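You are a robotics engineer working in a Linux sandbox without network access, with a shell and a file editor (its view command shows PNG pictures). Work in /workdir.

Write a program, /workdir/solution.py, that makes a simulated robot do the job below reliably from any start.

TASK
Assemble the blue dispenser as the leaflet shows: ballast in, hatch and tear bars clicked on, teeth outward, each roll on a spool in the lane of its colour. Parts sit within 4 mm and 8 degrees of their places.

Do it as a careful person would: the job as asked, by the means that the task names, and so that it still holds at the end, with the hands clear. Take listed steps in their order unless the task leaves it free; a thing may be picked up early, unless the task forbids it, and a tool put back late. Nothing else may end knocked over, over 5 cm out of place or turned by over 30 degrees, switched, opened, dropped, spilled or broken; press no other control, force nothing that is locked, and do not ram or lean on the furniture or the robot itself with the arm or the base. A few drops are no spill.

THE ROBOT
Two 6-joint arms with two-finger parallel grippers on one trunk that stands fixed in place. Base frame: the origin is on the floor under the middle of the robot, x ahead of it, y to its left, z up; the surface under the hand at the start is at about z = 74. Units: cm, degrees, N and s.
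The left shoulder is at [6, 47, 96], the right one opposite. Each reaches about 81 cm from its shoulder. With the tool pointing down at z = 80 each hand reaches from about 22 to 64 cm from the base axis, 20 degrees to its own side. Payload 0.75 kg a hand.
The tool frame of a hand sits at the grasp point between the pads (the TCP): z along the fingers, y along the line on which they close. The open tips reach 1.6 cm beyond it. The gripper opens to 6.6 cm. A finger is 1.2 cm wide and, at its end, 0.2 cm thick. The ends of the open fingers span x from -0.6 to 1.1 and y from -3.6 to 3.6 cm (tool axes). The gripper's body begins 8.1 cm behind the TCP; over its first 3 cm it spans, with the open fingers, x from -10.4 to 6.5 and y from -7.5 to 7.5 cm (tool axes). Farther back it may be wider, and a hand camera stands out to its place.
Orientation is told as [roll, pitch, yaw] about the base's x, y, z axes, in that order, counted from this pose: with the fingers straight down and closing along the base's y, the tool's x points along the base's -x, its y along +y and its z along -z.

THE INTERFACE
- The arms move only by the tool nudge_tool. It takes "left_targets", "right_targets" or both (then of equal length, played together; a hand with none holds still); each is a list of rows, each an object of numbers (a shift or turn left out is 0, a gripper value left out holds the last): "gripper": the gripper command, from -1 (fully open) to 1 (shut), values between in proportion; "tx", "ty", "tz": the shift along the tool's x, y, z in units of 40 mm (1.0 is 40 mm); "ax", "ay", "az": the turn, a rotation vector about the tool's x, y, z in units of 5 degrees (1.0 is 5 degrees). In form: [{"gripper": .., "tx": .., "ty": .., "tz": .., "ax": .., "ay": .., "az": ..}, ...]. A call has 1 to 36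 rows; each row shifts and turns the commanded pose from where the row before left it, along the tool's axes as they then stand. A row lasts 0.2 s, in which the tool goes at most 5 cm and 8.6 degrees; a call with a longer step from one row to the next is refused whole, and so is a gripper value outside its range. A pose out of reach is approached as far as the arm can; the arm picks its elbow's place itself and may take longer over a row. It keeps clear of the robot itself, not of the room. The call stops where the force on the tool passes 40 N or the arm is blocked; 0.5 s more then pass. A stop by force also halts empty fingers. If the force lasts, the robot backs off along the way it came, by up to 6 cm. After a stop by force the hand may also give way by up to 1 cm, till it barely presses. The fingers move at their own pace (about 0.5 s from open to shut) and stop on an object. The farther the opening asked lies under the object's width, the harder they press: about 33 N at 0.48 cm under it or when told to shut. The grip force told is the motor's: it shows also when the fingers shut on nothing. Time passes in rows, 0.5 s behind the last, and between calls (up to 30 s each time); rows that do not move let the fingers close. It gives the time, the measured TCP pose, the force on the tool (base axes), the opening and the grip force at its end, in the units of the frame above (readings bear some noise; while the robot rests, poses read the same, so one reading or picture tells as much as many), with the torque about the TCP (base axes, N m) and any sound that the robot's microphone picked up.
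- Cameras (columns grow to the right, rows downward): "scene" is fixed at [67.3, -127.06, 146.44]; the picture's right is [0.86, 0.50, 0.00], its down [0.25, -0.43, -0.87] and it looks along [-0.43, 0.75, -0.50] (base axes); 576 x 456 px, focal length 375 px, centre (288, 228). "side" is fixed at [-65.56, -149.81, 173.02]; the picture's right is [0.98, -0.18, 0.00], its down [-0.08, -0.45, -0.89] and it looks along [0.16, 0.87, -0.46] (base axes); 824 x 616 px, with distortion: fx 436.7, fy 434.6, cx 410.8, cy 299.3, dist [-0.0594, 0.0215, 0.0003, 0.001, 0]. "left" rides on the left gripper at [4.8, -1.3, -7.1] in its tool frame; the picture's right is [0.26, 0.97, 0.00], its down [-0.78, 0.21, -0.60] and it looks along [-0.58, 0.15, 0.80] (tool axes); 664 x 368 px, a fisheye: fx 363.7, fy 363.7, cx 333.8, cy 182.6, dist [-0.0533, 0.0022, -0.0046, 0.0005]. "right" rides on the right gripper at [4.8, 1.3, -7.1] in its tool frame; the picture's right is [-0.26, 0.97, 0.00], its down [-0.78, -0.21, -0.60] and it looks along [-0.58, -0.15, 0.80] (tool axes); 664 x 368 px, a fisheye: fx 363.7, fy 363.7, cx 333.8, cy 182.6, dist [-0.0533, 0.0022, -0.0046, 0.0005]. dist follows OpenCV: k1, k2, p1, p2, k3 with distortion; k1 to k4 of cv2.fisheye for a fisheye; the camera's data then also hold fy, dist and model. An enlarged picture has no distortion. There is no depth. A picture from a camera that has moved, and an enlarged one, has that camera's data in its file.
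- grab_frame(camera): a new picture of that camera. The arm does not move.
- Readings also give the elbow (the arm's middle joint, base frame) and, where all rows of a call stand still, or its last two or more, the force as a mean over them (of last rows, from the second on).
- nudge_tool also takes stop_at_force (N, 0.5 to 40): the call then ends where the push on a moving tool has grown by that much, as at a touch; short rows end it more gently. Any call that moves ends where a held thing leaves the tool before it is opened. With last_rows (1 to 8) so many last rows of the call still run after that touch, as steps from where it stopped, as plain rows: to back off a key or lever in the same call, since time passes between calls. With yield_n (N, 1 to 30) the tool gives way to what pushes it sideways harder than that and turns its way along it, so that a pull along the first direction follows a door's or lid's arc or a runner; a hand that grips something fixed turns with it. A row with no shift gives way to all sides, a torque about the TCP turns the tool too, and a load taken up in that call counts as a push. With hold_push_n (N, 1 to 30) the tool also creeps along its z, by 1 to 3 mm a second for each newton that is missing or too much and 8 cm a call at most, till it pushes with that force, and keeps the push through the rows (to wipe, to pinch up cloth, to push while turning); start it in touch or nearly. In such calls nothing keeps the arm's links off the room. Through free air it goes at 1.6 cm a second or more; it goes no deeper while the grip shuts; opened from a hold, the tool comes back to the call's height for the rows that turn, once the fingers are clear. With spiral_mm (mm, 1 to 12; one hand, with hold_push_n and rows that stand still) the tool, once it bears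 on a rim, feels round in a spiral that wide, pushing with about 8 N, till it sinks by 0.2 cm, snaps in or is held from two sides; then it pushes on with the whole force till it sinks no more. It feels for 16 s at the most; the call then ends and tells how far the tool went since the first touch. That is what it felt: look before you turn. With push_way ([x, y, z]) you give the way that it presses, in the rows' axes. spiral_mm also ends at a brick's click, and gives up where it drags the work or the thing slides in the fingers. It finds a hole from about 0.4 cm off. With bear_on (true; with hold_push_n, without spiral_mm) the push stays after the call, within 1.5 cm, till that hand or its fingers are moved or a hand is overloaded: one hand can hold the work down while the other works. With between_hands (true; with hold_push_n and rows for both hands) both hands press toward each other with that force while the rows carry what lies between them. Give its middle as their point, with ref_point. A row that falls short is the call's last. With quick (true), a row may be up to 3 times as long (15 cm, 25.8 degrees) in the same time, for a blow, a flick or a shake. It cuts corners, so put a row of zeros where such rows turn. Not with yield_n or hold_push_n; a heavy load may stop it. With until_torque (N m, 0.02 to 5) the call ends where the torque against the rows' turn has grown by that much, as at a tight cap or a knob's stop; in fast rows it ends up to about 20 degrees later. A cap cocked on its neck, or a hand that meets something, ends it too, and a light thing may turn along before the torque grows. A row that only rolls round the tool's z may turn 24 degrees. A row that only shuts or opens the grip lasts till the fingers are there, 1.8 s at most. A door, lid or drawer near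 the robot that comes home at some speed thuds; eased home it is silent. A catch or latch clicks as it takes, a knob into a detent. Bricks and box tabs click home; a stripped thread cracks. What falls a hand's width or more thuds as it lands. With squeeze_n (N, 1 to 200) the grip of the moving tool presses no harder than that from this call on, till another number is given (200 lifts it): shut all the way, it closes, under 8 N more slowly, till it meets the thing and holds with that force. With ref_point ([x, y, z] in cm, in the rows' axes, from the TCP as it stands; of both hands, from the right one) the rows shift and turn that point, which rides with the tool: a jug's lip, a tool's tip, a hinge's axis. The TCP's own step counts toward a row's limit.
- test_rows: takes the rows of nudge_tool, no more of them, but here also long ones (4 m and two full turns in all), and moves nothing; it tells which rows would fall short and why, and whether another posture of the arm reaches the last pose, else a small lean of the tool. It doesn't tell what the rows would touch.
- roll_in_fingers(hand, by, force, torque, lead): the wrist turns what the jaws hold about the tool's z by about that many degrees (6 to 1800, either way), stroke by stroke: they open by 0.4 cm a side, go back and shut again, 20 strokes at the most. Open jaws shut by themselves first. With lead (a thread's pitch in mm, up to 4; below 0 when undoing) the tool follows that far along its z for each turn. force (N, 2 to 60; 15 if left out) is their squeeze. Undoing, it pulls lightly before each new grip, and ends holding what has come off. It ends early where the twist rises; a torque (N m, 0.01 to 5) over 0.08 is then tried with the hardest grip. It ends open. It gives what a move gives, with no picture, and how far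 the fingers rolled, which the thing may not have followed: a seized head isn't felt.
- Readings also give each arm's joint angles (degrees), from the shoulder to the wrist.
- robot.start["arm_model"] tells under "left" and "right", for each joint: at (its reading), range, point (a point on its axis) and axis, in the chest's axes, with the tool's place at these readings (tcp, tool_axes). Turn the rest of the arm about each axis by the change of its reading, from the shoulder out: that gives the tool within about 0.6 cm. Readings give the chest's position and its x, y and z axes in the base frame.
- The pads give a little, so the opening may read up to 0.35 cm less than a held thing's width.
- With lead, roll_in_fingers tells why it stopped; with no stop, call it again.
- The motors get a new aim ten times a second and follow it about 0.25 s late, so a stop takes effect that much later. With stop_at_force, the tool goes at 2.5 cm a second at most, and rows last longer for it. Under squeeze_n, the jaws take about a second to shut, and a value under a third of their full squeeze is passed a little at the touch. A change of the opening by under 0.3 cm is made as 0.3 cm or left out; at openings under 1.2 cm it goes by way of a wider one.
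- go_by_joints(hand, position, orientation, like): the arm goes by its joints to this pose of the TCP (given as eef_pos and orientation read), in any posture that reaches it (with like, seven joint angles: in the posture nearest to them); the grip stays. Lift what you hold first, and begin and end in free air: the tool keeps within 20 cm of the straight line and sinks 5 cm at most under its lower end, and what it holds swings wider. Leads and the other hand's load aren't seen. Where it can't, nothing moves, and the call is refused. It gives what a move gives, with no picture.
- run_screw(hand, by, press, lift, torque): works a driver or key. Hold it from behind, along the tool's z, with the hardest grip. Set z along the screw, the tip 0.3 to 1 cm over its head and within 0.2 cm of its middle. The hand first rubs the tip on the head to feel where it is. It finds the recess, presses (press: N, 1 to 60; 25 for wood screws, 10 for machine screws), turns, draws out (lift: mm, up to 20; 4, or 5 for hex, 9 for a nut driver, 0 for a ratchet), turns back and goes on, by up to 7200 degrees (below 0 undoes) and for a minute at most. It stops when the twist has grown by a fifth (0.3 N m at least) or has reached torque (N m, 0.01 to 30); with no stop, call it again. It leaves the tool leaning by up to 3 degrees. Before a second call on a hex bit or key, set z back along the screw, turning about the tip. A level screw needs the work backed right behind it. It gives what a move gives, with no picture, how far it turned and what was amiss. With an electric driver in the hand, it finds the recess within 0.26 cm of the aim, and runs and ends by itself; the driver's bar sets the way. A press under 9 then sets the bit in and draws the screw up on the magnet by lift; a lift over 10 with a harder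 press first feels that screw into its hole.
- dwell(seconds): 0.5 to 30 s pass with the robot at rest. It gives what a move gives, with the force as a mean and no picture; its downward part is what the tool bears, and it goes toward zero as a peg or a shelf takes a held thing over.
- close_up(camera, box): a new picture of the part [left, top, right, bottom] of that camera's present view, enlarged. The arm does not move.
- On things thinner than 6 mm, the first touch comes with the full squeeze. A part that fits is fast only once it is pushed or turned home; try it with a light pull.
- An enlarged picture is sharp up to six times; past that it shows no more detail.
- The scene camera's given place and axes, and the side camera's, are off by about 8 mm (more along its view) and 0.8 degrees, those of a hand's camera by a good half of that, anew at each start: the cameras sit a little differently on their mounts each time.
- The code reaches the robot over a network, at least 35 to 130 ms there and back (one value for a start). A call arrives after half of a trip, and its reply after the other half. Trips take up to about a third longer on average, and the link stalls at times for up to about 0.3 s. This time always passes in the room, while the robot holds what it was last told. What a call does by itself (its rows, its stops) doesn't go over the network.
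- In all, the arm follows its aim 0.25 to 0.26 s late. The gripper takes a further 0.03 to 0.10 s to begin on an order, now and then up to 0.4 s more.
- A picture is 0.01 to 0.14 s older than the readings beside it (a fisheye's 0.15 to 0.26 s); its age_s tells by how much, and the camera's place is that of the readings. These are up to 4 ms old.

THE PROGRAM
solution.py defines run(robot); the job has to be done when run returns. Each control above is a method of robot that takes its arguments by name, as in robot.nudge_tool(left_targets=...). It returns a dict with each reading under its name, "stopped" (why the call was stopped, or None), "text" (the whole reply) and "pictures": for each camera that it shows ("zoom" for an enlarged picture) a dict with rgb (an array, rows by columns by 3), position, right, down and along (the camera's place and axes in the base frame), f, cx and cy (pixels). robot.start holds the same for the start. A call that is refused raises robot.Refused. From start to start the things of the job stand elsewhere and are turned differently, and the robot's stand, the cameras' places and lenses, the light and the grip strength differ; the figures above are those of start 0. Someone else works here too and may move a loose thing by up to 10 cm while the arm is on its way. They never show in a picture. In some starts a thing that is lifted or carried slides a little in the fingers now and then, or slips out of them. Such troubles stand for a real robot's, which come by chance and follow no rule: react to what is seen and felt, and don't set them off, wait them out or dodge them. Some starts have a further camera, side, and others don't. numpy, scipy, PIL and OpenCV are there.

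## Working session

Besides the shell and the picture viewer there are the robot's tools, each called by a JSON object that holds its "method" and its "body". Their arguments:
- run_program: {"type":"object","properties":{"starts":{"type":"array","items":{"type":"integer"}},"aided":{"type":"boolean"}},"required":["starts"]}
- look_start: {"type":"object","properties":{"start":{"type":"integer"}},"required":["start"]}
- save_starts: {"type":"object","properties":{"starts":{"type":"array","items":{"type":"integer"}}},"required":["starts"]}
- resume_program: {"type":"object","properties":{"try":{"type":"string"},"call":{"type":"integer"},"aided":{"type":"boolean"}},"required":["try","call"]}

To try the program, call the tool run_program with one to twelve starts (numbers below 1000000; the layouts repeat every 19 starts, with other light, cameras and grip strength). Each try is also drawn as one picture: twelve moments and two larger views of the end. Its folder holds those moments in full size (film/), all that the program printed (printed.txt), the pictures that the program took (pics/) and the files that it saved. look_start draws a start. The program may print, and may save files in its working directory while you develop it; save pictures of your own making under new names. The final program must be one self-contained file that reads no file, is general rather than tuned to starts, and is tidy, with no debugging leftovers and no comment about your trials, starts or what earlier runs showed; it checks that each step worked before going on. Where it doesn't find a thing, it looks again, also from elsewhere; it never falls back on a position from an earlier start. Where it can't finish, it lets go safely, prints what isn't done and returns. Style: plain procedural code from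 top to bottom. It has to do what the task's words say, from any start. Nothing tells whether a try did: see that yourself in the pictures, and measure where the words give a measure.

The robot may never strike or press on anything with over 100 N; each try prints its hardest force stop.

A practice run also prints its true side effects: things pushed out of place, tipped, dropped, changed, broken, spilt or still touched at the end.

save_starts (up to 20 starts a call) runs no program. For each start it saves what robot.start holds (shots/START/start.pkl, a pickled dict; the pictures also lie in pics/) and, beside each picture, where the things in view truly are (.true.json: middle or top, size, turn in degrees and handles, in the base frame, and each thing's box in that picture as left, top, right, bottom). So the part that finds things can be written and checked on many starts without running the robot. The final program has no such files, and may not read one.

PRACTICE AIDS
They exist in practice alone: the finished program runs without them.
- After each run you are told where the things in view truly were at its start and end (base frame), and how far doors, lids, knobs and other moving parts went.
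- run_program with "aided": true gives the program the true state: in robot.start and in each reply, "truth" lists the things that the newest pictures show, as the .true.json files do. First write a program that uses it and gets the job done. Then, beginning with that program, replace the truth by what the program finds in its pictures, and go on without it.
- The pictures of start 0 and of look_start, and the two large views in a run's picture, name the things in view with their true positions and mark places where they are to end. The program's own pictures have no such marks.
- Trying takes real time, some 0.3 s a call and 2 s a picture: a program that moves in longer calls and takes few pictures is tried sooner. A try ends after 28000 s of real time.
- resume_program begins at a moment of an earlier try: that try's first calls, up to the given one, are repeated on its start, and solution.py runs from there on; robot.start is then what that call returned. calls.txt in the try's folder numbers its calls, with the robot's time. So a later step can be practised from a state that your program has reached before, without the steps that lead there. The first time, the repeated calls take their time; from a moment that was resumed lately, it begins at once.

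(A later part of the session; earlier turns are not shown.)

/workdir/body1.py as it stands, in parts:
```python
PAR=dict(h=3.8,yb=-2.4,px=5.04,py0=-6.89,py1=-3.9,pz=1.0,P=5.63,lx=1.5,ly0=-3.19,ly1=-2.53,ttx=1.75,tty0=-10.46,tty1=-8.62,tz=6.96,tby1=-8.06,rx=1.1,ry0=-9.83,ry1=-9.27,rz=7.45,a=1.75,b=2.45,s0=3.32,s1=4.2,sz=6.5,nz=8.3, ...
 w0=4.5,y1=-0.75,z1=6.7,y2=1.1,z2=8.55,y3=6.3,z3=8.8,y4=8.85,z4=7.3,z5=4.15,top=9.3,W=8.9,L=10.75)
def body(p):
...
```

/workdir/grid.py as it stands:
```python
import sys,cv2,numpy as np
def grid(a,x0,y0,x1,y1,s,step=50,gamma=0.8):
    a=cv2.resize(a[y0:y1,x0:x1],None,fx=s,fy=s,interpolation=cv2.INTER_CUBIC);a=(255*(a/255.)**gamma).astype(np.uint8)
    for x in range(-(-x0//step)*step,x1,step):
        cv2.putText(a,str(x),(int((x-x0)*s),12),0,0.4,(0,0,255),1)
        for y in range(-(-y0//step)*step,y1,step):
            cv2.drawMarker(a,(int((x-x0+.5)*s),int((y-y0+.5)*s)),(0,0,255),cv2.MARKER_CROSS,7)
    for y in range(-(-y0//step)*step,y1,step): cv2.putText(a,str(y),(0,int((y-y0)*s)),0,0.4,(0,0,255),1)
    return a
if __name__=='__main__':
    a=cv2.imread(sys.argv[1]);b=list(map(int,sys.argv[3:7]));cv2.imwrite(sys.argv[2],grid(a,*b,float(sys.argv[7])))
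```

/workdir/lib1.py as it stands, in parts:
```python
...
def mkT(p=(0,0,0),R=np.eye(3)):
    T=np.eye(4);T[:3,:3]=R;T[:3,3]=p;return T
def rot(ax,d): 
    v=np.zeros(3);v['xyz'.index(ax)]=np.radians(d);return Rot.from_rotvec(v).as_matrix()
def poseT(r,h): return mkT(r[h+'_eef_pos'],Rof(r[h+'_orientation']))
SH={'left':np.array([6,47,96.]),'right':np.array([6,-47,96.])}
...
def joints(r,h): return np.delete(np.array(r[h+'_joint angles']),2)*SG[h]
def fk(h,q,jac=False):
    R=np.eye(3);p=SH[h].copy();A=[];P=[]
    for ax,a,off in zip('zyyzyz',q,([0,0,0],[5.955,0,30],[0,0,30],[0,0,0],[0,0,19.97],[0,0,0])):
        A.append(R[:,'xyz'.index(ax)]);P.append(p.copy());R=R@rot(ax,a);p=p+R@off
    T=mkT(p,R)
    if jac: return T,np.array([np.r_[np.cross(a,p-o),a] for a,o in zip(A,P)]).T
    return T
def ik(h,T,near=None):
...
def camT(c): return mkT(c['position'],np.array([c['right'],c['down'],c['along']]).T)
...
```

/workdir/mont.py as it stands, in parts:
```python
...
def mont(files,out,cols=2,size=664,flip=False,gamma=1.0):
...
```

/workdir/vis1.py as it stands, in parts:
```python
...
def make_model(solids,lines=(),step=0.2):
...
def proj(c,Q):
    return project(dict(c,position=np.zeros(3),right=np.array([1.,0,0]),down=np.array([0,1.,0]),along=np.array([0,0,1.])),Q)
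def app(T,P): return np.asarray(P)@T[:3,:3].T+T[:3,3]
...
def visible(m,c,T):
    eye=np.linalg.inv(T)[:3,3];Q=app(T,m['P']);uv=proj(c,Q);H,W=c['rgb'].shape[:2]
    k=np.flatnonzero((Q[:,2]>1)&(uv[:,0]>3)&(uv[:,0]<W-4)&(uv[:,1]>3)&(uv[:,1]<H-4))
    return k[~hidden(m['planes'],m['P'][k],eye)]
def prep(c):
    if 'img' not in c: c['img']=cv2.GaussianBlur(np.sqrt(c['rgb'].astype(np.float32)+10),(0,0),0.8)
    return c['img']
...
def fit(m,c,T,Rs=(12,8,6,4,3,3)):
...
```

{"method": "run_program", "body": {"starts": [9,8,16,11], "aided": true}}

```text
start 9: the program ran to its end; ended at 90 s after 67 calls; force stops 0; side effects: none; picture: runs/008_start9/film.png
truly, at the start (base frame, cm): blue dispenser body middle [42.9, -0.1, 78.6], turned -83.0 degrees; axle spool middle [28.9, 14.5, 76.7], turned 93.0 degrees; cream stay tape roll middle [51.9, -40.3, 75.5], turned 179.0 degrees; axle spool middle [38.9, 15.1, 76.7], turned 93.0 degrees; purple stay tape roll middle [55.8, 32.3, 75.5], turned 149.0 degrees; axle spool middle [48.9, 15.7, 76.7], turned 93.0 degrees; red stay tape roll middle [29.7, 26.0, 75.5], turned -84.0 degrees; iron ballast weight middle [34.5, -32.2, 75.0], turned -164.0 degrees; steel tear bar middle [60.6, -16.8, 74.5], turned 140.0 degrees; steel tear bar middle [59.7, -7.8, 74.5], turned -27.0 degrees; steel tear bar middle [41.8, -23.7, 74.5], turned 71.0 degrees; black ballast hatch middle [48.6, -19.7, 74.9], turned 105.0 degrees; spool board middle [38.9, 15.1, 74.6], turned -87.0 degrees
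truly, at the end (base frame, cm): blue dispenser body middle [42.9, -0.1, 78.6], turned -83.0 degrees; axle spool middle [28.9, 14.5, 76.7], turned 93.0 degrees; cream stay tape roll middle [51.9, -40.3, 75.5], turned 179.0 degrees; axle spool middle [38.9, 15.1, 76.7], turned 93.0 degrees; purple stay tape roll middle [55.8, 32.3, 75.5], turned 149.0 degrees; axle spool middle [48.9, 15.7, 76.7], turned 93.0 degrees; red stay tape roll middle [29.7, 26.0, 75.5], turned -84.0 degrees; iron ballast weight middle [34.5, -32.2, 75.0], turned -164.0 degrees; steel tear bar middle [60.6, -16.8, 74.5], turned 140.0 degrees; steel tear bar middle [59.7, -7.8, 74.5], turned -27.0 degrees; steel tear bar middle [41.8, -23.7, 74.5], turned 71.0 degrees; black ballast hatch middle [48.6, -19.7, 74.9], turned 105.0 degrees; spool board middle [38.9, 15.1, 74.6], turned -87.0 degrees

start 8: the program ran to its end; ended at 83 s after 60 calls; force stops 0; side effects: none; picture: runs/008_start8/film.png
truly, at the start (base frame, cm): blue dispenser body middle [38.7, -7.8, 78.6], turned -100.0 degrees; axle spool middle [35.1, 11.9, 76.7], turned 73.0 degrees; cream stay tape roll middle [50.8, -47.5, 75.5], turned -94.0 degrees; axle spool middle [44.7, 9.0, 76.7], turned 73.0 degrees; purple stay tape roll middle [70.2, 19.6, 75.5], turned 145.0 degrees; axle spool middle [54.2, 6.0, 76.7], turned 73.0 degrees; red stay tape roll middle [43.1, 23.8, 75.5], turned 127.0 degrees; iron ballast weight middle [50.1, -31.1, 75.0], turned 23.0 degrees; steel tear bar middle [52.6, -16.1, 74.5], turned 93.0 degrees; steel tear bar middle [39.7, -41.7, 74.5], turned 85.0 degrees; steel tear bar middle [36.3, -25.0, 74.5], turned -138.0 degrees; black ballast hatch middle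 [32.7, -37.3, 74.9], turned -98.0 degrees; spool board middle [44.7, 9.0, 74.6], turned -107.0 degrees; dispenser leaflet middle [70.8, -14.4, 87.3], turned -101.0 degrees
truly, at the end (base frame, cm): blue dispenser body middle [38.7, -7.8, 78.6], turned -100.0 degrees; axle spool middle [35.1, 11.9, 76.7], turned 73.0 degrees; cream stay tape roll middle [50.8, -47.5, 75.5], turned -94.0 degrees; axle spool middle [44.7, 9.0, 76.7], turned 73.0 degrees; purple stay tape roll middle [70.2, 19.6, 75.5], turned 145.0 degrees; axle spool middle [54.2, 6.0, 76.7], turned 73.0 degrees; red stay tape roll middle [43.1, 23.8, 75.5], turned 127.0 degrees; iron ballast weight middle [50.1, -31.1, 75.0], turned 23.0 degrees; steel tear bar middle [52.6, -16.1, 74.5], turned 93.0 degrees; steel tear bar middle [39.7, -41.7, 74.5], turned 85.0 degrees; steel tear bar middle [36.3, -25.0, 74.5], turned -138.0 degrees; black ballast hatch middle [32.7, -37.3, 74.9], turned -98.0 degrees; spool board middle [44.7, 9.0, 74.6], turned -107.0 degrees; long partition middle [23.9, -65.0, 76.8], turned -101.0 degrees; long partition middle [28.3, -65.9, 76.8], turned -101.0 degrees; short partition middle [32.8, -66.8, 76.8], turned -101.0 degrees

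start 16: the program ran to its end; ended at 88 s after 60 calls; force stops 0; side effects: none; picture: runs/008_start16/film.png
truly, at the start (base frame, cm): blue dispenser body middle [42.3, -4.4, 78.6], turned -103.0 degrees; axle spool middle [37.9, 13.4, 76.7], turned 76.0 degrees; cream stay tape roll middle [61.4, -29.6, 75.5], turned -78.0 degrees; axle spool middle [47.6, 11.1, 76.7], turned 76.0 degrees; purple stay tape roll middle [64.5, 23.2, 75.5], turned -81.0 degrees; axle spool middle [57.3, 8.7, 76.7], turned 76.0 degrees; red stay tape roll middle [38.8, 28.1, 75.5], turned 159.0 degrees; iron ballast weight middle [31.0, -23.2, 75.0], turned 75.0 degrees; steel tear bar middle [35.6, -35.4, 74.5], turned -147.0 degrees; steel tear bar middle [41.8, -29.5, 74.5], turned -166.0 degrees; steel tear bar middle [28.3, -38.8, 74.5], turned -173.0 degrees; black ballast hatch middle [46.9, -22.3, 74.9], turned -33.0 degrees; spool board middle [47.6, 11.1, 74.6], turned -104.0 degrees
truly, at the end (base frame, cm): blue dispenser body middle [42.3, -4.4, 78.6], turned -103.0 degrees; axle spool middle [37.9, 13.4, 76.7], turned 76.0 degrees; cream stay tape roll middle [61.4, -29.6, 75.5], turned -78.0 degrees; axle spool middle [47.6, 11.1, 76.7], turned 76.0 degrees; purple stay tape roll middle [64.5, 23.2, 75.5], turned -81.0 degrees; axle spool middle [57.3, 8.7, 76.7], turned 76.0 degrees; red stay tape roll middle [38.8, 28.1, 75.5], turned 159.0 degrees; iron ballast weight middle [31.0, -23.2, 75.0], turned 75.0 degrees; steel tear bar middle [35.6, -35.4, 74.5], turned -147.0 degrees; steel tear bar middle [41.8, -29.5, 74.5], turned -166.0 degrees; steel tear bar middle [28.3, -38.8, 74.5], turned -173.0 degrees; black ballast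 hatch middle [46.9, -22.3, 74.9], turned -33.0 degrees; spool board middle [47.6, 11.1, 74.6], turned -104.0 degrees; long partition middle [27.6, -64.0, 76.8], turned -100.0 degrees; long partition middle [32.0, -64.8, 76.8], turned -100.0 degrees; short partition middle [36.4, -65.6, 76.8], turned -100.0 degrees

start 11: the program ran to its end; ended at 85 s after 60 calls; force stops 0; side effects: none; picture: runs/008_start11/film.png
truly, at the start (base frame, cm): blue dispenser body middle [42.4, -6.0, 78.6], turned 87.0 degrees; axle spool middle [38.5, 10.7, 76.7], turned 86.0 degrees; cream stay tape roll middle [66.2, -42.6, 75.5], turned -10.0 degrees; axle spool middle [48.5, 10.0, 76.7], turned 86.0 degrees; purple stay tape roll middle [55.0, 23.5, 75.5], turned 113.0 degrees; axle spool middle [61.9, -9.0, 76.2], turned -109.0 degrees; red stay tape roll middle [37.7, 27.7, 75.5], turned -72.0 degrees; iron ballast weight middle [39.6, -30.0, 75.0], turned -14.0 degrees; steel tear bar middle [34.9, -37.5, 74.5], turned 139.0 degrees; steel tear bar middle [34.6, -23.8, 74.5], turned -50.0 degrees; steel tear bar middle [50.0, -26.0, 74.5], turned 40.0 degrees; black ballast hatch middle [60.8, -21.5, 74.9], turned -29.0 degrees; spool board middle [48.5, 10.0, 74.6], turned -94.0 degrees
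truly, at the end (base frame, cm): blue dispenser body middle [42.4, -6.0, 78.6], turned 87.0 degrees; axle spool middle [38.5, 10.7, 76.7], turned 86.0 degrees; cream stay tape roll middle [66.2, -42.6, 75.5], turned -10.0 degrees; axle spool middle [48.5, 10.0, 76.7], turned 86.0 degrees; purple stay tape roll middle [55.0, 23.5, 75.5], turned 113.0 degrees; axle spool middle [61.9, -9.0, 76.2], turned -109.0 degrees; red stay tape roll middle [37.7, 27.7, 75.5], turned -72.0 degrees; iron ballast weight middle [39.6, -30.0, 75.0], turned -14.0 degrees; steel tear bar middle [34.9, -37.5, 74.5], turned 139.0 degrees; steel tear bar middle [34.6, -23.8, 74.5], turned -50.0 degrees; steel tear bar middle [50.0, -26.0, 74.5], turned 40.0 degrees; black ballast hatch middle [60.8, -21.5, 74.9], turned -29.0 degrees; spool board middle [48.5, 10.0, 74.6], turned -94.0 degrees; long partition middle [36.5, -67.4, 76.8], turned -92.0 degrees; long partition middle [41.0, -67.6, 76.8], turned -92.0 degrees; slotted partition stand middle [45.5, -67.8, 75.0], turned -92.0 degrees
```

```bash
cd /workdir; cat >> vis1.py <<'E'
def edge_maps(c,shrink):
    key=('maps',shrink)
    if key not in c:
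        img=cv2.resize(prep(c),None,fx=1/shrink,fy=1/shrink,interpolation=cv2.INTER_AREA)
        gx=cv2.Sobel(img,cv2.CV_32F,1,0)/4;gy=cv2.Sobel(img,cv2.CV_32F,0,1)/4
        maps=[]
        for a in np.arange(8)*np.pi/8:
            ca,sa=np.float32(np.cos(a)),np.float32(np.sin(a))
            al=np.linalg.norm(gx*ca+gy*sa,axis=2);ac=np.linalg.norm(gy*ca-gx*sa,axis=2)
            r=np.clip(al-1.5*ac-0.1,0,.6)/.6
            maps.append(cv2.GaussianBlur(r,(0,0),1.2)-cv2.GaussianBlur(r,(0,0),6))
        c[key]=np.array(maps)
    return c[key]
def search(m,c,Ts,R,shrink=3,npt=300):
    R=int(R/shrink);maps=np.pad(edge_maps(c,shrink),((0,0),(R+1,R+1),(R+1,R+1)));out=[]
    k=np.random.default_rng(0).permutation(len(m['P']))[:int(npt*2.5)]
    ms=dict(m,P=m['P'][k],D=m['D'][k])
    for T in Ts:
        k=visible(ms,c,T)
        if len(k)<10: continue
        P=ms['P'][k];uv=proj(c,app(T,P));t=proj(c,app(T,P+.01*ms['D'][k]))-uv
        b=np.round((np.arctan2(t[:,0],-t[:,1])%np.pi)/(np.pi/8)).astype(int)%8
        sc=sum(maps[bb,v:v+2*R+1,u:u+2*R+1] for bb,(u,v) in zip(b,((uv+.5)/shrink+.5).round().astype(int)))
        dv,du=(np.array(np.unravel_index(sc.argmax(),sc.shape))-R)*shrink
        mid=app(T,P).mean(0);a=mid/np.linalg.norm(mid);bb=mid+np.array([du,dv,0])*mid[2]/c['f'];bb/=np.linalg.norm(bb)
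        out.append((sc.max()/len(k),mkT(R=Rot.from_rotvec(np.cross(a,bb)).as_matrix())@T))
    return sorted(out,key=lambda a:-a[0])
def turned(T,deg,mid=(0,0,0),scale=1):
    p=app(T,mid);Rm=Rot.from_rotvec(p/np.linalg.norm(p)*np.radians(deg)).as_matrix()
    return mkT(p*(scale-1),Rm)@T
def locate(m,c,T,R=70,angles=(-6,-4,-2,0,2,4,6),scales=(.96,1,1.04),top=2,mid=(0,0,4)):
    best=None
    for sc,T0 in search(m,c,[turned(T,a,mid,s) for a in angles for s in scales],R)[:top]:
        f=fit(m,c,T0,(14,10,10,7,7,5,5,3,3));q=np.mean(f[4]*(np.abs(f[5])<1))
        if best is None or q>best[0]: best=(q,f[0])
    return best
E
cat > an3.py <<'E'
exec(open('lib1.py').read());exec(open('vis1.py').read());exec(open('body1.py').read())
import sys
m=make_model(*body(PAR));out={}
for s in (9,8,16,11):
  L_=pickle.load(open(f'runs/008_start{s}/log.pkl','rb'))
  B=[t for t in L_[0]['things'] if 'body' in t['name']][0];TB=mkT(B['centre'][:2]+[74],rot('z',B['yaw']));out[s]=[]
  for e in L_:
    if e['kind']=='pic' and e['tag']=='body':
        c=e['cam'];t=time.time();q,T=locate(m,c,np.linalg.inv(camT(c))@TB)
        Tc=TB@np.linalg.inv(T);Tr=poseT(e['r'],e['h']);D=np.linalg.inv(Tr)@Tc@np.linalg.inv(camT(c))@Tr
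        print(s,e['h'][0],joints(e['r'],e['h']).round(),D[:3,3],Rot.from_matrix(D[:3,:3]).as_rotvec(degrees=True),round(q,2),round(time.time()-t,1))
        out[s].append(dict(h=e['h'],Tr=Tr,q=joints(e['r'],e['h']),camT=camT(c),T=T,qual=q,TB=TB,cmd=e['cmd'][e['h']]))
pickle.dump(out,open('cal_obs.pkl','wb'))
E
python3 an3.py | head -60; python3 - <<'E'
import pickle
from mont import mont
from grid import grid
L_=[e for e in pickle.load(open('runs/008_start9/log.pkl','rb')) if e['kind']=='pic' and e['tag']=='gripper']
mont([grid(e['cam']['rgb'][...,::-1],0,0,664,664,1,100,0.5)for e in L_],'v/a.png',3,560)
E
```

```text
9 r [  35.   43.   44.   10.   88. -108.] [-0.41 -0.3   0.2 ] [1.19 1.14 4.02] 0.73 1.2
9 r [  24.   27.   81.   26.   70. -105.] [-0.16 -0.05  0.27] [1.44 1.   3.48] 0.77 1.1
9 r [ 38.  39.  43.   3.  96. -91.] [-0.59 -0.27  0.15] [1.62 0.61 4.01] 0.8 1.4
9 r [ 47.  41.  45.  -6.  90. -89.] [-0.6  -0.29  0.  ] [1.56 0.31 3.87] 0.75 1.0
9 r [ 34.  38.  61.  19.  87. -58.] [-0.38 -0.12  0.41] [ 2.09 -0.03  3.89] 0.71 1.3
9 r [ 25.  43.  59.  36.  96. -44.] [-0.23 -0.23  0.62] [ 2.1  -0.48  4.14] 0.74 1.2
9 r [ 57.  16. 111. -53.  29. -43.] [-1.1  -0.37 -0.23] [ 1.2  -1.14  3.4 ] 0.74 1.0
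9 r [ 38.  14.  92.  20.  70. -24.] [-0.32  0.08  0.34] [ 1.91 -1.19  3.63] 0.77 0.9
9 r [38. 26. 86. 38. 65.  6.] [-0.1  -0.1   0.47] [ 1.14 -1.8   3.52] 0.79 1.1
9 r [53. 35. 61.  6. 82. 16.] [-0.22  0.41  0.29] [ 0.58 -2.03  3.86] 0.76 1.2
9 r [55. 50. 34.  6. 99. 41.] [-0.08  0.43  0.3 ] [ 0.   -2.29  4.04] 0.8 1.0
9 r [60. 47. 39. -1. 96. 48.] [-0.03  0.54  0.17] [-0.43 -2.    4.04] 0.81 1.2
9 r [52. 38. 53. 14. 84. 62.] [0.1  0.28 0.39] [-0.63 -2.15  3.75] 0.79 1.3
9 r [ 30.  46.  54.  51.  76. 102.] [-0.34 -0.16  0.58] [-1.01 -1.35  3.77] 0.76 1.1
9 l [ -49.   14.   87.  -18.   44. -120.] [-0.93 -0.24  0.06] [-0.68  1.14 -1.57] 0.82 1.2
9 l [ -52.   59.   17.  -10.   94. -104.] [-0.73 -0.05  0.04] [-0.26  2.34 -0.08] 0.77 1.2
9 l [-60.  41.  42.  -4.  86. -90.] [-0.72  0.02  0.14] [ 0.11  2.32 -0.47] 0.84 1.1
9 l [-58.  42.  49.  -1.  85. -50.] [-0.5   0.05  0.28] [ 1.51  1.66 -0.36] 0.75 1.2
9 l [-43.  43.  53. -24.  85. -25.] [-0.56 -0.13  0.03] [ 2.12  0.61 -0.21] 0.79 1.1
9 l [-53.  33.  66.  -7.  79. -22.] [-0.42 -0.14  0.31] [ 2.18  0.4  -0.64] 0.75 1.1
9 l [-44.  30.  67. -19.  84.  -9.] [-0.49 -0.09  0.13] [ 2.08  0.01 -0.23] 0.81 0.8
9 l [-56.  49.  31.   2. 109.  -2.] [-0.39 -0.1   0.42] [ 2.28 -0.15  0.59] 0.73 1.1
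9 l [-53.  35.  66.   4.  79.  28.] [-0.45 -0.31  0.44] [ 1.92 -1.18 -0.85] 0.76 1.1
9 l [-41.  10. 112. -26.  42.  37.] [-0.63  0.03  0.15] [ 0.93 -1.05 -1.59] 0.76 1.2
9 l [-47.  40.  56.  -3.  84.  45.] [-0.53 -0.27  0.31] [ 1.54 -1.92 -0.41] 0.73 1.2
9 l [-44.  39.  65.  -7.  75.  56.] [-0.54 -0.23  0.19] [ 1.19 -1.79 -0.66] 0.74 1.0
9 l [-55.  40.  47.  19.  88.  90.] [-0.63 -0.47  0.57] [-0.07 -2.53 -0.27] 0.79 1.1
9 l [-57.  27.  81.  28.  53. 105.] [-0.76 -0.65  0.54] [-0.4  -1.79 -1.63] 0.83 1.0
8 r [  38.   33.   71.   10.   69. -154.] [-0.02 -0.54  0.31] [-2.07  1.18  2.74] 0.71 1.1
8 r [  31.   27.   76.   10.   75. -116.] [ 0.08 -0.56  0.29] [-0.91  2.2   2.96] 0.7 0.9
8 r [  16.   16.   99.   26.   67. -115.] [ 0.09 -0.22  0.48] [-0.72  2.18  2.75] 0.67 0.7
8 r [ 68.  58.  21. -44. 117. -96.] [-0.07 -0.71 -0.49] [0.57 1.99 4.37] 0.76 0.9
8 r [ 45.  23.  79.  -7.  76. -90.] [ 0.   -0.78  0.1 ] [-0.04  2.14  2.9 ] 0.74 1.0
8 r [ 19.  52.  47.  31. 112. -71.] [ 0.19 -0.78  0.56] [1.13 1.97 4.75] 0.69 0.7
8 r [ 32.  15. 106.  40.  61.  -3.] [ 0.29 -0.75  0.52] [ 2.32 -0.59  2.66] 0.76 0.7
8 r [51. 18. 91.  6. 71. 14.] [-0.15 -0.35  0.22] [ 2.03 -1.32  2.9 ] 0.76 0.7
8 r [34. 32. 65. 29. 98. 19.] [-0.17 -0.61  0.55] [ 2.14 -1.44  4.15] 0.79 0.8
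8 r [ 32.  46.  45.  37. 109.  41.] [-0.3  -0.47  0.65] [ 1.55 -2.12  4.62] 0.79 0.8
8 r [50. 18. 84. 14. 72. 57.] [ 0.03 -0.36  0.36] [ 0.66 -2.48  3.07] 0.8 0.8
8 r [ 54.  42.  35.  11. 102.  93.] [ 0.22 -0.17  0.4 ] [-0.9  -2.85  4.11] 0.8 0.8
8 r [62. 49. 41. -7. 96. 98.] [ 0.31 -0.08 -0.12] [-1.26 -2.57  3.87] 0.7 0.9
8 r [ 52.  47.  42.   9.  94. 104.] [ 0.24 -0.22  0.4 ] [-1.29 -2.81  3.72] 0.71 0.8
8 l [ -59.   21.   76.   -9.   45. -136.] [ 0.13  0.05 -0.38] [ 0.37  1.11 -1.11] 0.83 0.8
8 l [-52.  52.  37. -25.  89. -36.] [-0.   -0.15 -0.46] [ 2.24 -0.55 -0.31] 0.79 0.8
8 l [-61.  44.  47.  -6.  86. -31.] [ 0.08 -0.16 -0.27] [ 1.98 -0.43 -0.37] 0.75 1.1
8 l [-44.  18.  96. -54.  52. -30.] [-0.21 -0.06 -0.52] [ 1.76 -0.94 -1.03] 0.81 0.8
8 l [-58.  30.  65. -14.  75. -30.] [ 0.03 -0.11 -0.32] [ 1.86 -0.53 -0.65] 0.82 0.9
8 l [-53.  35.  56. -19.  86. -19.] [ 0.01 -0.08 -0.34] [ 1.81 -1.02 -0.36] 0.8 1.2
8 l [-60.  48.  40.  -0.  92.   5.] [-0.08 -0.06 -0.15] [ 1.39 -1.48 -0.2 ] 0.72 0.8
8 l [-61.  46.  46.   4.  88.  21.] [-0.12 -0.02 -0.19] [ 1.1  -1.83 -0.22] 0.72 0.7
8 l [-58.  26.  79.  -0.  66.  23.] [-0.15 -0.03 -0.28] [ 0.69 -1.66 -0.83] 0.71 0.8
8 l [-55.  51.  35.  -3.  93.  36.] [-0.14  0.12 -0.24] [ 0.58 -2.   -0.13] 0.73 1.0
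8 l [-53.  46.  52.  -7.  80.  46.] [-0.15  0.16 -0.31] [ 0.15 -1.92 -0.48] 0.7 1.0
8 l [-65.  38.  62.  22.  72.  61.] [-0.18  0.04 -0.18] [-0.25 -1.97 -0.59] 0.74 1.0
8 l [-58.  20.  89.  20.  41. 102.] [-0.02  0.17 -0.35] [-1.11 -0.72 -1.2 ] 0.83 1.0
8 l [-41.  45.  48. -17.  75. 120.] [ 0.15  0.3  -0.44] [-1.7  -0.46 -0.63] 0.79 1.0
16 r [  39.   45.   49.   10.   79. -152.] [ 0.64 -0.19  0.46] [-0.64  1.48 -1.41] 0.77 0.9
16 r [  32.   37.   59.   10.   82. -113.] [ 0.56 -0.03  0.39] [ 0.58  1.59 -1.36] 0.8 1.0
16 r [  19.   24.   86.   26.   70. -110.] [0.66 0.15 0.53] [ 0.85  1.42 -1.66] 0.74 1.0
16 r [ 44.  32.  62.  -6.  82. -91.] [ 0.34 -0.12  0.28] [ 1.22  0.95 -1.4 ] 0.78 1.0Exception ignored on flushing sys.stdout:
BrokenPipeError: [Errno 32] Broken pipe
```

View /workdir/v/a.png

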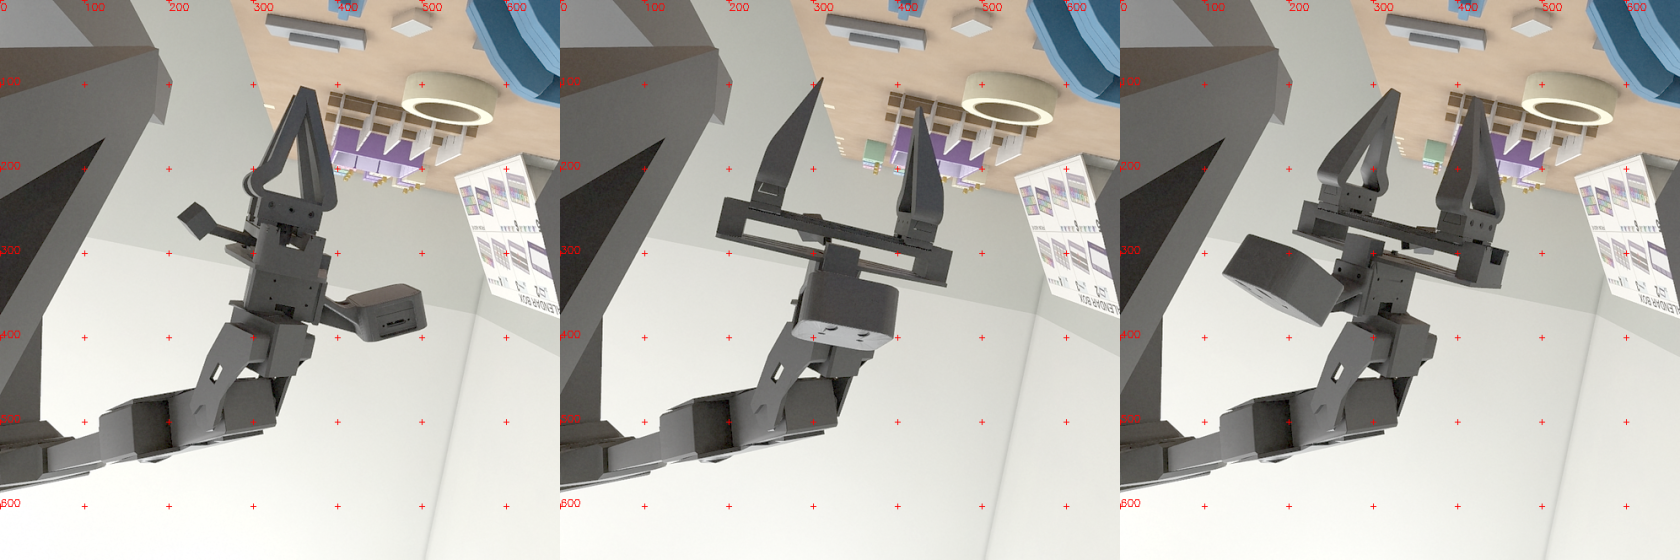

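```bash
cd /workdir; python3 an3.py > an3.txt; awk '{print $(NF-1)}' an3.txt | sort -n | head -3; cat > an4.py <<'E'
exec(open('lib1.py').read())
from scipy.optimize import least_squares
def expm(x): return mkT(x[:3],Rot.from_rotvec(x[3:6]).as_matrix())
def logm(T): return np.r_[T[:3,3],Rot.from_matrix(T[:3,:3]).as_rotvec(degrees=True)]
O=pickle.load(open('cal_obs.pkl','rb'))
def grav(h,q):
    R=np.eye(3);p=SH[h].copy();A=[];P=[];C=[]
    for ax,a,off,com in zip('zyyzyz',q,([0,0,0],[5.955,0,30],[0,0,30],[0,0,0],[0,0,19.97],[0,0,0]),([0,0,0],[2,0,20],[0,0,10.5],[0,0,-5],[0,0,4.7],[-1,0,-8])):
        A.append(R[:,'xyz'.index(ax)]);P.append(p.copy());R=R@rot(ax,a);C.append(p+R@com);p=p+R@off
    M=[0,.79,.32,.41,.115,.55]
    return np.array([sum(A[i]@np.cross(C[j]-P[i],[0,0,-9.81*M[j]]) for j in range(i,6))/100 for i in range(6)])
def run(use):
  print('=====',use)
  for s,obs in O.items():
    for o in obs:
        o['qq']=ik(o['h'],o['Tr']);o['g']=grav(o['h'],o['qq']);o['mt']=np.linalg.inv(o['Tr'])@o['camT']
    sig=np.r_[[2]*6,[.5]*3,[.5]*3,[.3]*6,[.3]*3,[.5]*3,[.01]*6,[1]*6]*np.repeat([1,1,'flex' in use,'base' in use,'gain' in use,'play' in use],6)
    def res(x,raw=False):
        TB=obs[0]['TB']@mkT([x[0],x[1],0],rot('z',x[2]));r=[]
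        for o in obs:
            y=x[3:].reshape(2,-1)[int(o['h']=='left')]*sig
            q=o['qq']+y[:6]+y[12:18]*o['g']+y[24:30]*o['qq']+y[30:36]*np.tanh(o['g']/.05)
            Bs=mkT(SH[o['h']])@expm(y[18:24]*[1,1,1,.01745,.01745,.01745])@mkT(-SH[o['h']])
            Tt=Bs@fk(o['h'],q);Tc=Tt@o['mt']@expm(y[6:12]*[1,1,1,.01745,.01745,.01745])
            r.append(logm(np.linalg.inv(Tc@np.linalg.inv(o['mt']))@TB@np.linalg.inv(o['T'])@np.linalg.inv(o['mt'])))
        if raw: return np.array(r)
        return np.r_[(np.array(r)/[.03,.03,.03,.1,.1,.1]).ravel(),x[3:]]
    so=least_squares(res,np.zeros(75),max_nfev=6)
    print(s,'rms',np.std(res(so.x,True),axis=0).round(3).tolist(),'body',so.x[:3])
    for y in so.x[3:].reshape(2,-1)*sig: print('   ',' | '.join(str(v.round(3 if i==4 else 2).tolist()) for i,v in enumerate(y.reshape(6,6)) if np.any(v)))
run(());run(('flex',));run(('flex','base','gain','play'))
E
time python3 an4.py
```

```text
0.67
0.67
0.67
===== ()
9 rms [0.04, 0.037, 0.047, 0.167, 0.144, 0.133] body [-0.05  0.35  0.43]
    [0.61, 0.31, -0.2, -1.07, -1.47, 3.87] | [-0.02, 0.07, 0.09, -0.45, -0.24, 0.15]
    [1.2, -0.47, 0.54, -2.36, -0.15, 0.52] | [-0.3, 0.18, 0.78, -0.06, 0.01, 0.13]
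8 rms [0.038, 0.029, 0.054, 0.13, 0.115, 0.087] body [0.15 0.25 0.11]
    [0.75, 0.28, 0.01, -2.49, -0.77, 3.94] | [-0.47, 0.08, -0.01, -0.23, 0.07, 0.4]
    [0.38, -0.07, 0.22, -1.4, -1.37, 0.08] | [0.16, 0.12, -0.23, -0.12, -0.13, -0.11]
16 rms [0.032, 0.031, 0.038, 0.107, 0.114, 0.062] body [-0.3   0.08  0.78]
    [0.92, 0.5, -0.52, -1.28, -1.12, -0.91] | [-0.04, -0.71, -0.3, -0.17, -0.05, -0.11]
    [1.49, -0.09, 0.28, -1.96, 1.71, -1.3] | [0.23, 0.08, 0.39, -0.16, 0.15, 0.01]
11 rms [0.048, 0.035, 0.06, 0.178, 0.173, 0.107] body [-0.07  0.32  0.13]
    [1.09, 0.19, -0.05, -2.53, 0.28, 2.93] | [0.08, -0.2, 0.54, -0.08, 0.22, 0.39]
    [0.83, 0.5, -0.5, -1.44, 2.57, 0.1] | [0.34, -0.24, -0.08, 0.07, -0.25, -0.19]
===== ('flex',)
9 rms [0.034, 0.029, 0.045, 0.135, 0.114, 0.088] body [-0.03  0.32  0.41]
    [0.58, 0.22, -0.13, -0.95, -1.43, 3.88] | [-0.02, 0.03, 0.16, -0.46, -0.23, 0.14] | [-0.0, -0.01, 0.0, 0.82, 0.57, -0.03]
    [1.17, -0.37, 0.37, -2.38, -0.12, 0.5] | [-0.3, 0.15, 0.82, -0.01, 0.01, 0.11] | [-0.0, -0.02, 0.03, 0.73, 0.39, -0.05]
8 rms [0.036, 0.028, 0.05, 0.115, 0.1, 0.085] body [0.18 0.26 0.11]
    [0.72, 0.32, -0.32, -2.45, -0.69, 3.92] | [-0.48, 0.05, 0.02, -0.22, 0.08, 0.42] | [0.0, -0.01, 0.1, 0.39, 0.32, -0.0]
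    [0.35, 0.14, -0.95, -1.39, -1.41, 0.02] | [0.16, 0.11, -0.25, -0.07, -0.15, -0.1] | [0.0, -0.02, 0.32, 0.13, 0.2, -0.01]
16 rms [0.028, 0.031, 0.037, 0.094, 0.101, 0.053] body [-0.28  0.04  0.78]
    [0.93, 0.31, -0.35, -1.24, -1.1, -0.88] | [-0.04, -0.74, -0.26, -0.17, -0.04, -0.12] | [0.0, 0.01, -0.03, 0.44, 0.37, 0.01]
    [1.46, -0.21, 0.18, -1.98, 1.7, -1.34] | [0.23, 0.06, 0.42, -0.14, 0.14, 0.0] | [-0.0, 0.01, 0.04, 0.31, 0.22, -0.02]
11 rms [0.048, 0.035, 0.055, 0.131, 0.121, 0.082] body [-0.11  0.38  0.11]
    [1.1, -0.15, 0.37, -2.47, 0.32, 2.97] | [0.08, -0.24, 0.61, -0.1, 0.21, 0.39] | [0.0, 0.02, -0.08, 0.79, 0.25, -0.04]
    [0.78, 0.1, 0.47, -1.51, 2.57, 0.05] | [0.33, -0.29, 0.04, 0.1, -0.25, -0.19] | [0.0, 0.03, -0.27, 0.69, 0.75, -0.01]
===== ('flex', 'base', 'gain', 'play')
9 rms [0.028, 0.02, 0.037, 0.107, 0.091, 0.071] body [-0.04  0.28  0.36]
    [0.62, -0.04, -0.65, -0.9, -1.0, 4.02] | [-0.02, 0.05, 0.11, -0.49, -0.19, 0.17] | [-0.0, -0.02, 0.14, 0.09, -0.02, 0.0] | [-0.02, -0.08, -0.08, -0.4, 0.17, 0.04] | [-0.0, 0.002, 0.001, -0.002, -0.004, 0.0] | [0.0, -0.01, -0.16, 0.05, 0.01, 0.0]
    [1.02, -1.07, 0.08, -2.09, 0.49, 0.32] | [-0.32, 0.19, 0.71, -0.05, 0.03, 0.11] | [-0.0, 0.1, 0.03, 0.08, 0.09, -0.0] | [0.02, 0.08, -0.19, 0.14, 0.51, 0.06] | [0.002, -0.008, -0.0, -0.007, -0.004, 0.001] | [-0.0, -0.27, 0.02, -0.06, -0.08, -0.28]
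8 rms [0.032, 0.027, 0.047, 0.099, 0.086, 0.065] body [0.15 0.31 0.02]
    [0.38, 0.05, 0.3, -2.38, -0.52, 3.84] | [-0.49, 0.03, 0.08, -0.22, 0.08, 0.43] | [0.0, -0.03, -0.11, 0.06, 0.19, -0.0] | [-0.01, 0.14, -0.02, -0.26, 0.07, 0.02] | [0.003, 0.002, 0.0, -0.002, -0.001, 0.001] | [-0.0, 0.01, 0.07, -0.0, 0.04, -0.04]
    [0.63, -0.18, 0.02, -1.51, -0.85, 0.28] | [0.17, 0.1, -0.23, -0.08, -0.1, -0.04] | [0.0, -0.02, 0.21, -0.03, 0.02, 0.0] | [0.01, -0.14, -0.04, 0.16, 0.09, 0.04] | [0.003, -0.001, -0.004, -0.002, -0.005, -0.0] | [0.0, -0.05, 0.01, -0.0, -0.24, 0.05]
16 rms [0.023, 0.024, 0.03, 0.069, 0.073, 0.041] body [-0.27  0.02  0.76]
    [0.99, 0.02, -0.65, -1.12, -1.12, -0.83] | [-0.05, -0.72, -0.31, -0.2, -0.0, -0.07] | [0.0, 0.1, -0.01, 0.08, -0.01, -0.0] | [-0.03, -0.07, -0.08, -0.12, -0.19, 0.06] | [-0.002, -0.005, 0.003, -0.0, 0.001, 0.0] | [-0.0, 0.0, -0.16, 0.07, 0.03, 0.11]
    [1.4, -0.63, -0.18, -1.87, 1.96, -1.44] | [0.21, 0.05, 0.45, -0.15, 0.16, -0.01] | [-0.0, 0.05, 0.07, 0.03, 0.12, -0.0] | [0.03, 0.07, -0.05, 0.16, 0.26, 0.09] | [0.003, -0.001, 0.002, -0.001, -0.001, 0.0] | [-0.0, -0.16, -0.05, -0.01, -0.05, -0.08]
11 rms [0.042, 0.032, 0.051, 0.115, 0.085, 0.074] body [-0.05  0.42  0.16]
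    [1.2, -0.54, -0.2, -2.54, 0.27, 3.07] | [0.1, -0.24, 0.61, -0.14, 0.18, 0.37] | [0.0, 0.05, -0.12, 0.19, -0.02, 0.0] | [-0.02, -0.1, -0.01, -0.3, 0.43, 0.08] | [-0.001, 0.002, 0.005, 0.002, 0.003, 0.0] | [-0.0, -0.13, -0.05, 0.11, 0.07, 0.01]
    [0.46, 0.57, -0.32, -1.47, 2.91, -0.08] | [0.32, -0.23, -0.14, 0.1, -0.25, -0.19] | [0.0, -0.18, 0.0, 0.11, 0.62, 0.0] | [0.02, 0.1, -0.15, 0.44, 0.38, 0.03] | [-0.004, 0.012, -0.003, -0.003, -0.003, -0.001] | [0.0, 0.14, -0.08, -0.0, -0.16, 0.11]
real	0m27.119s
user	0m33.119s
sys	0m0.072s
```

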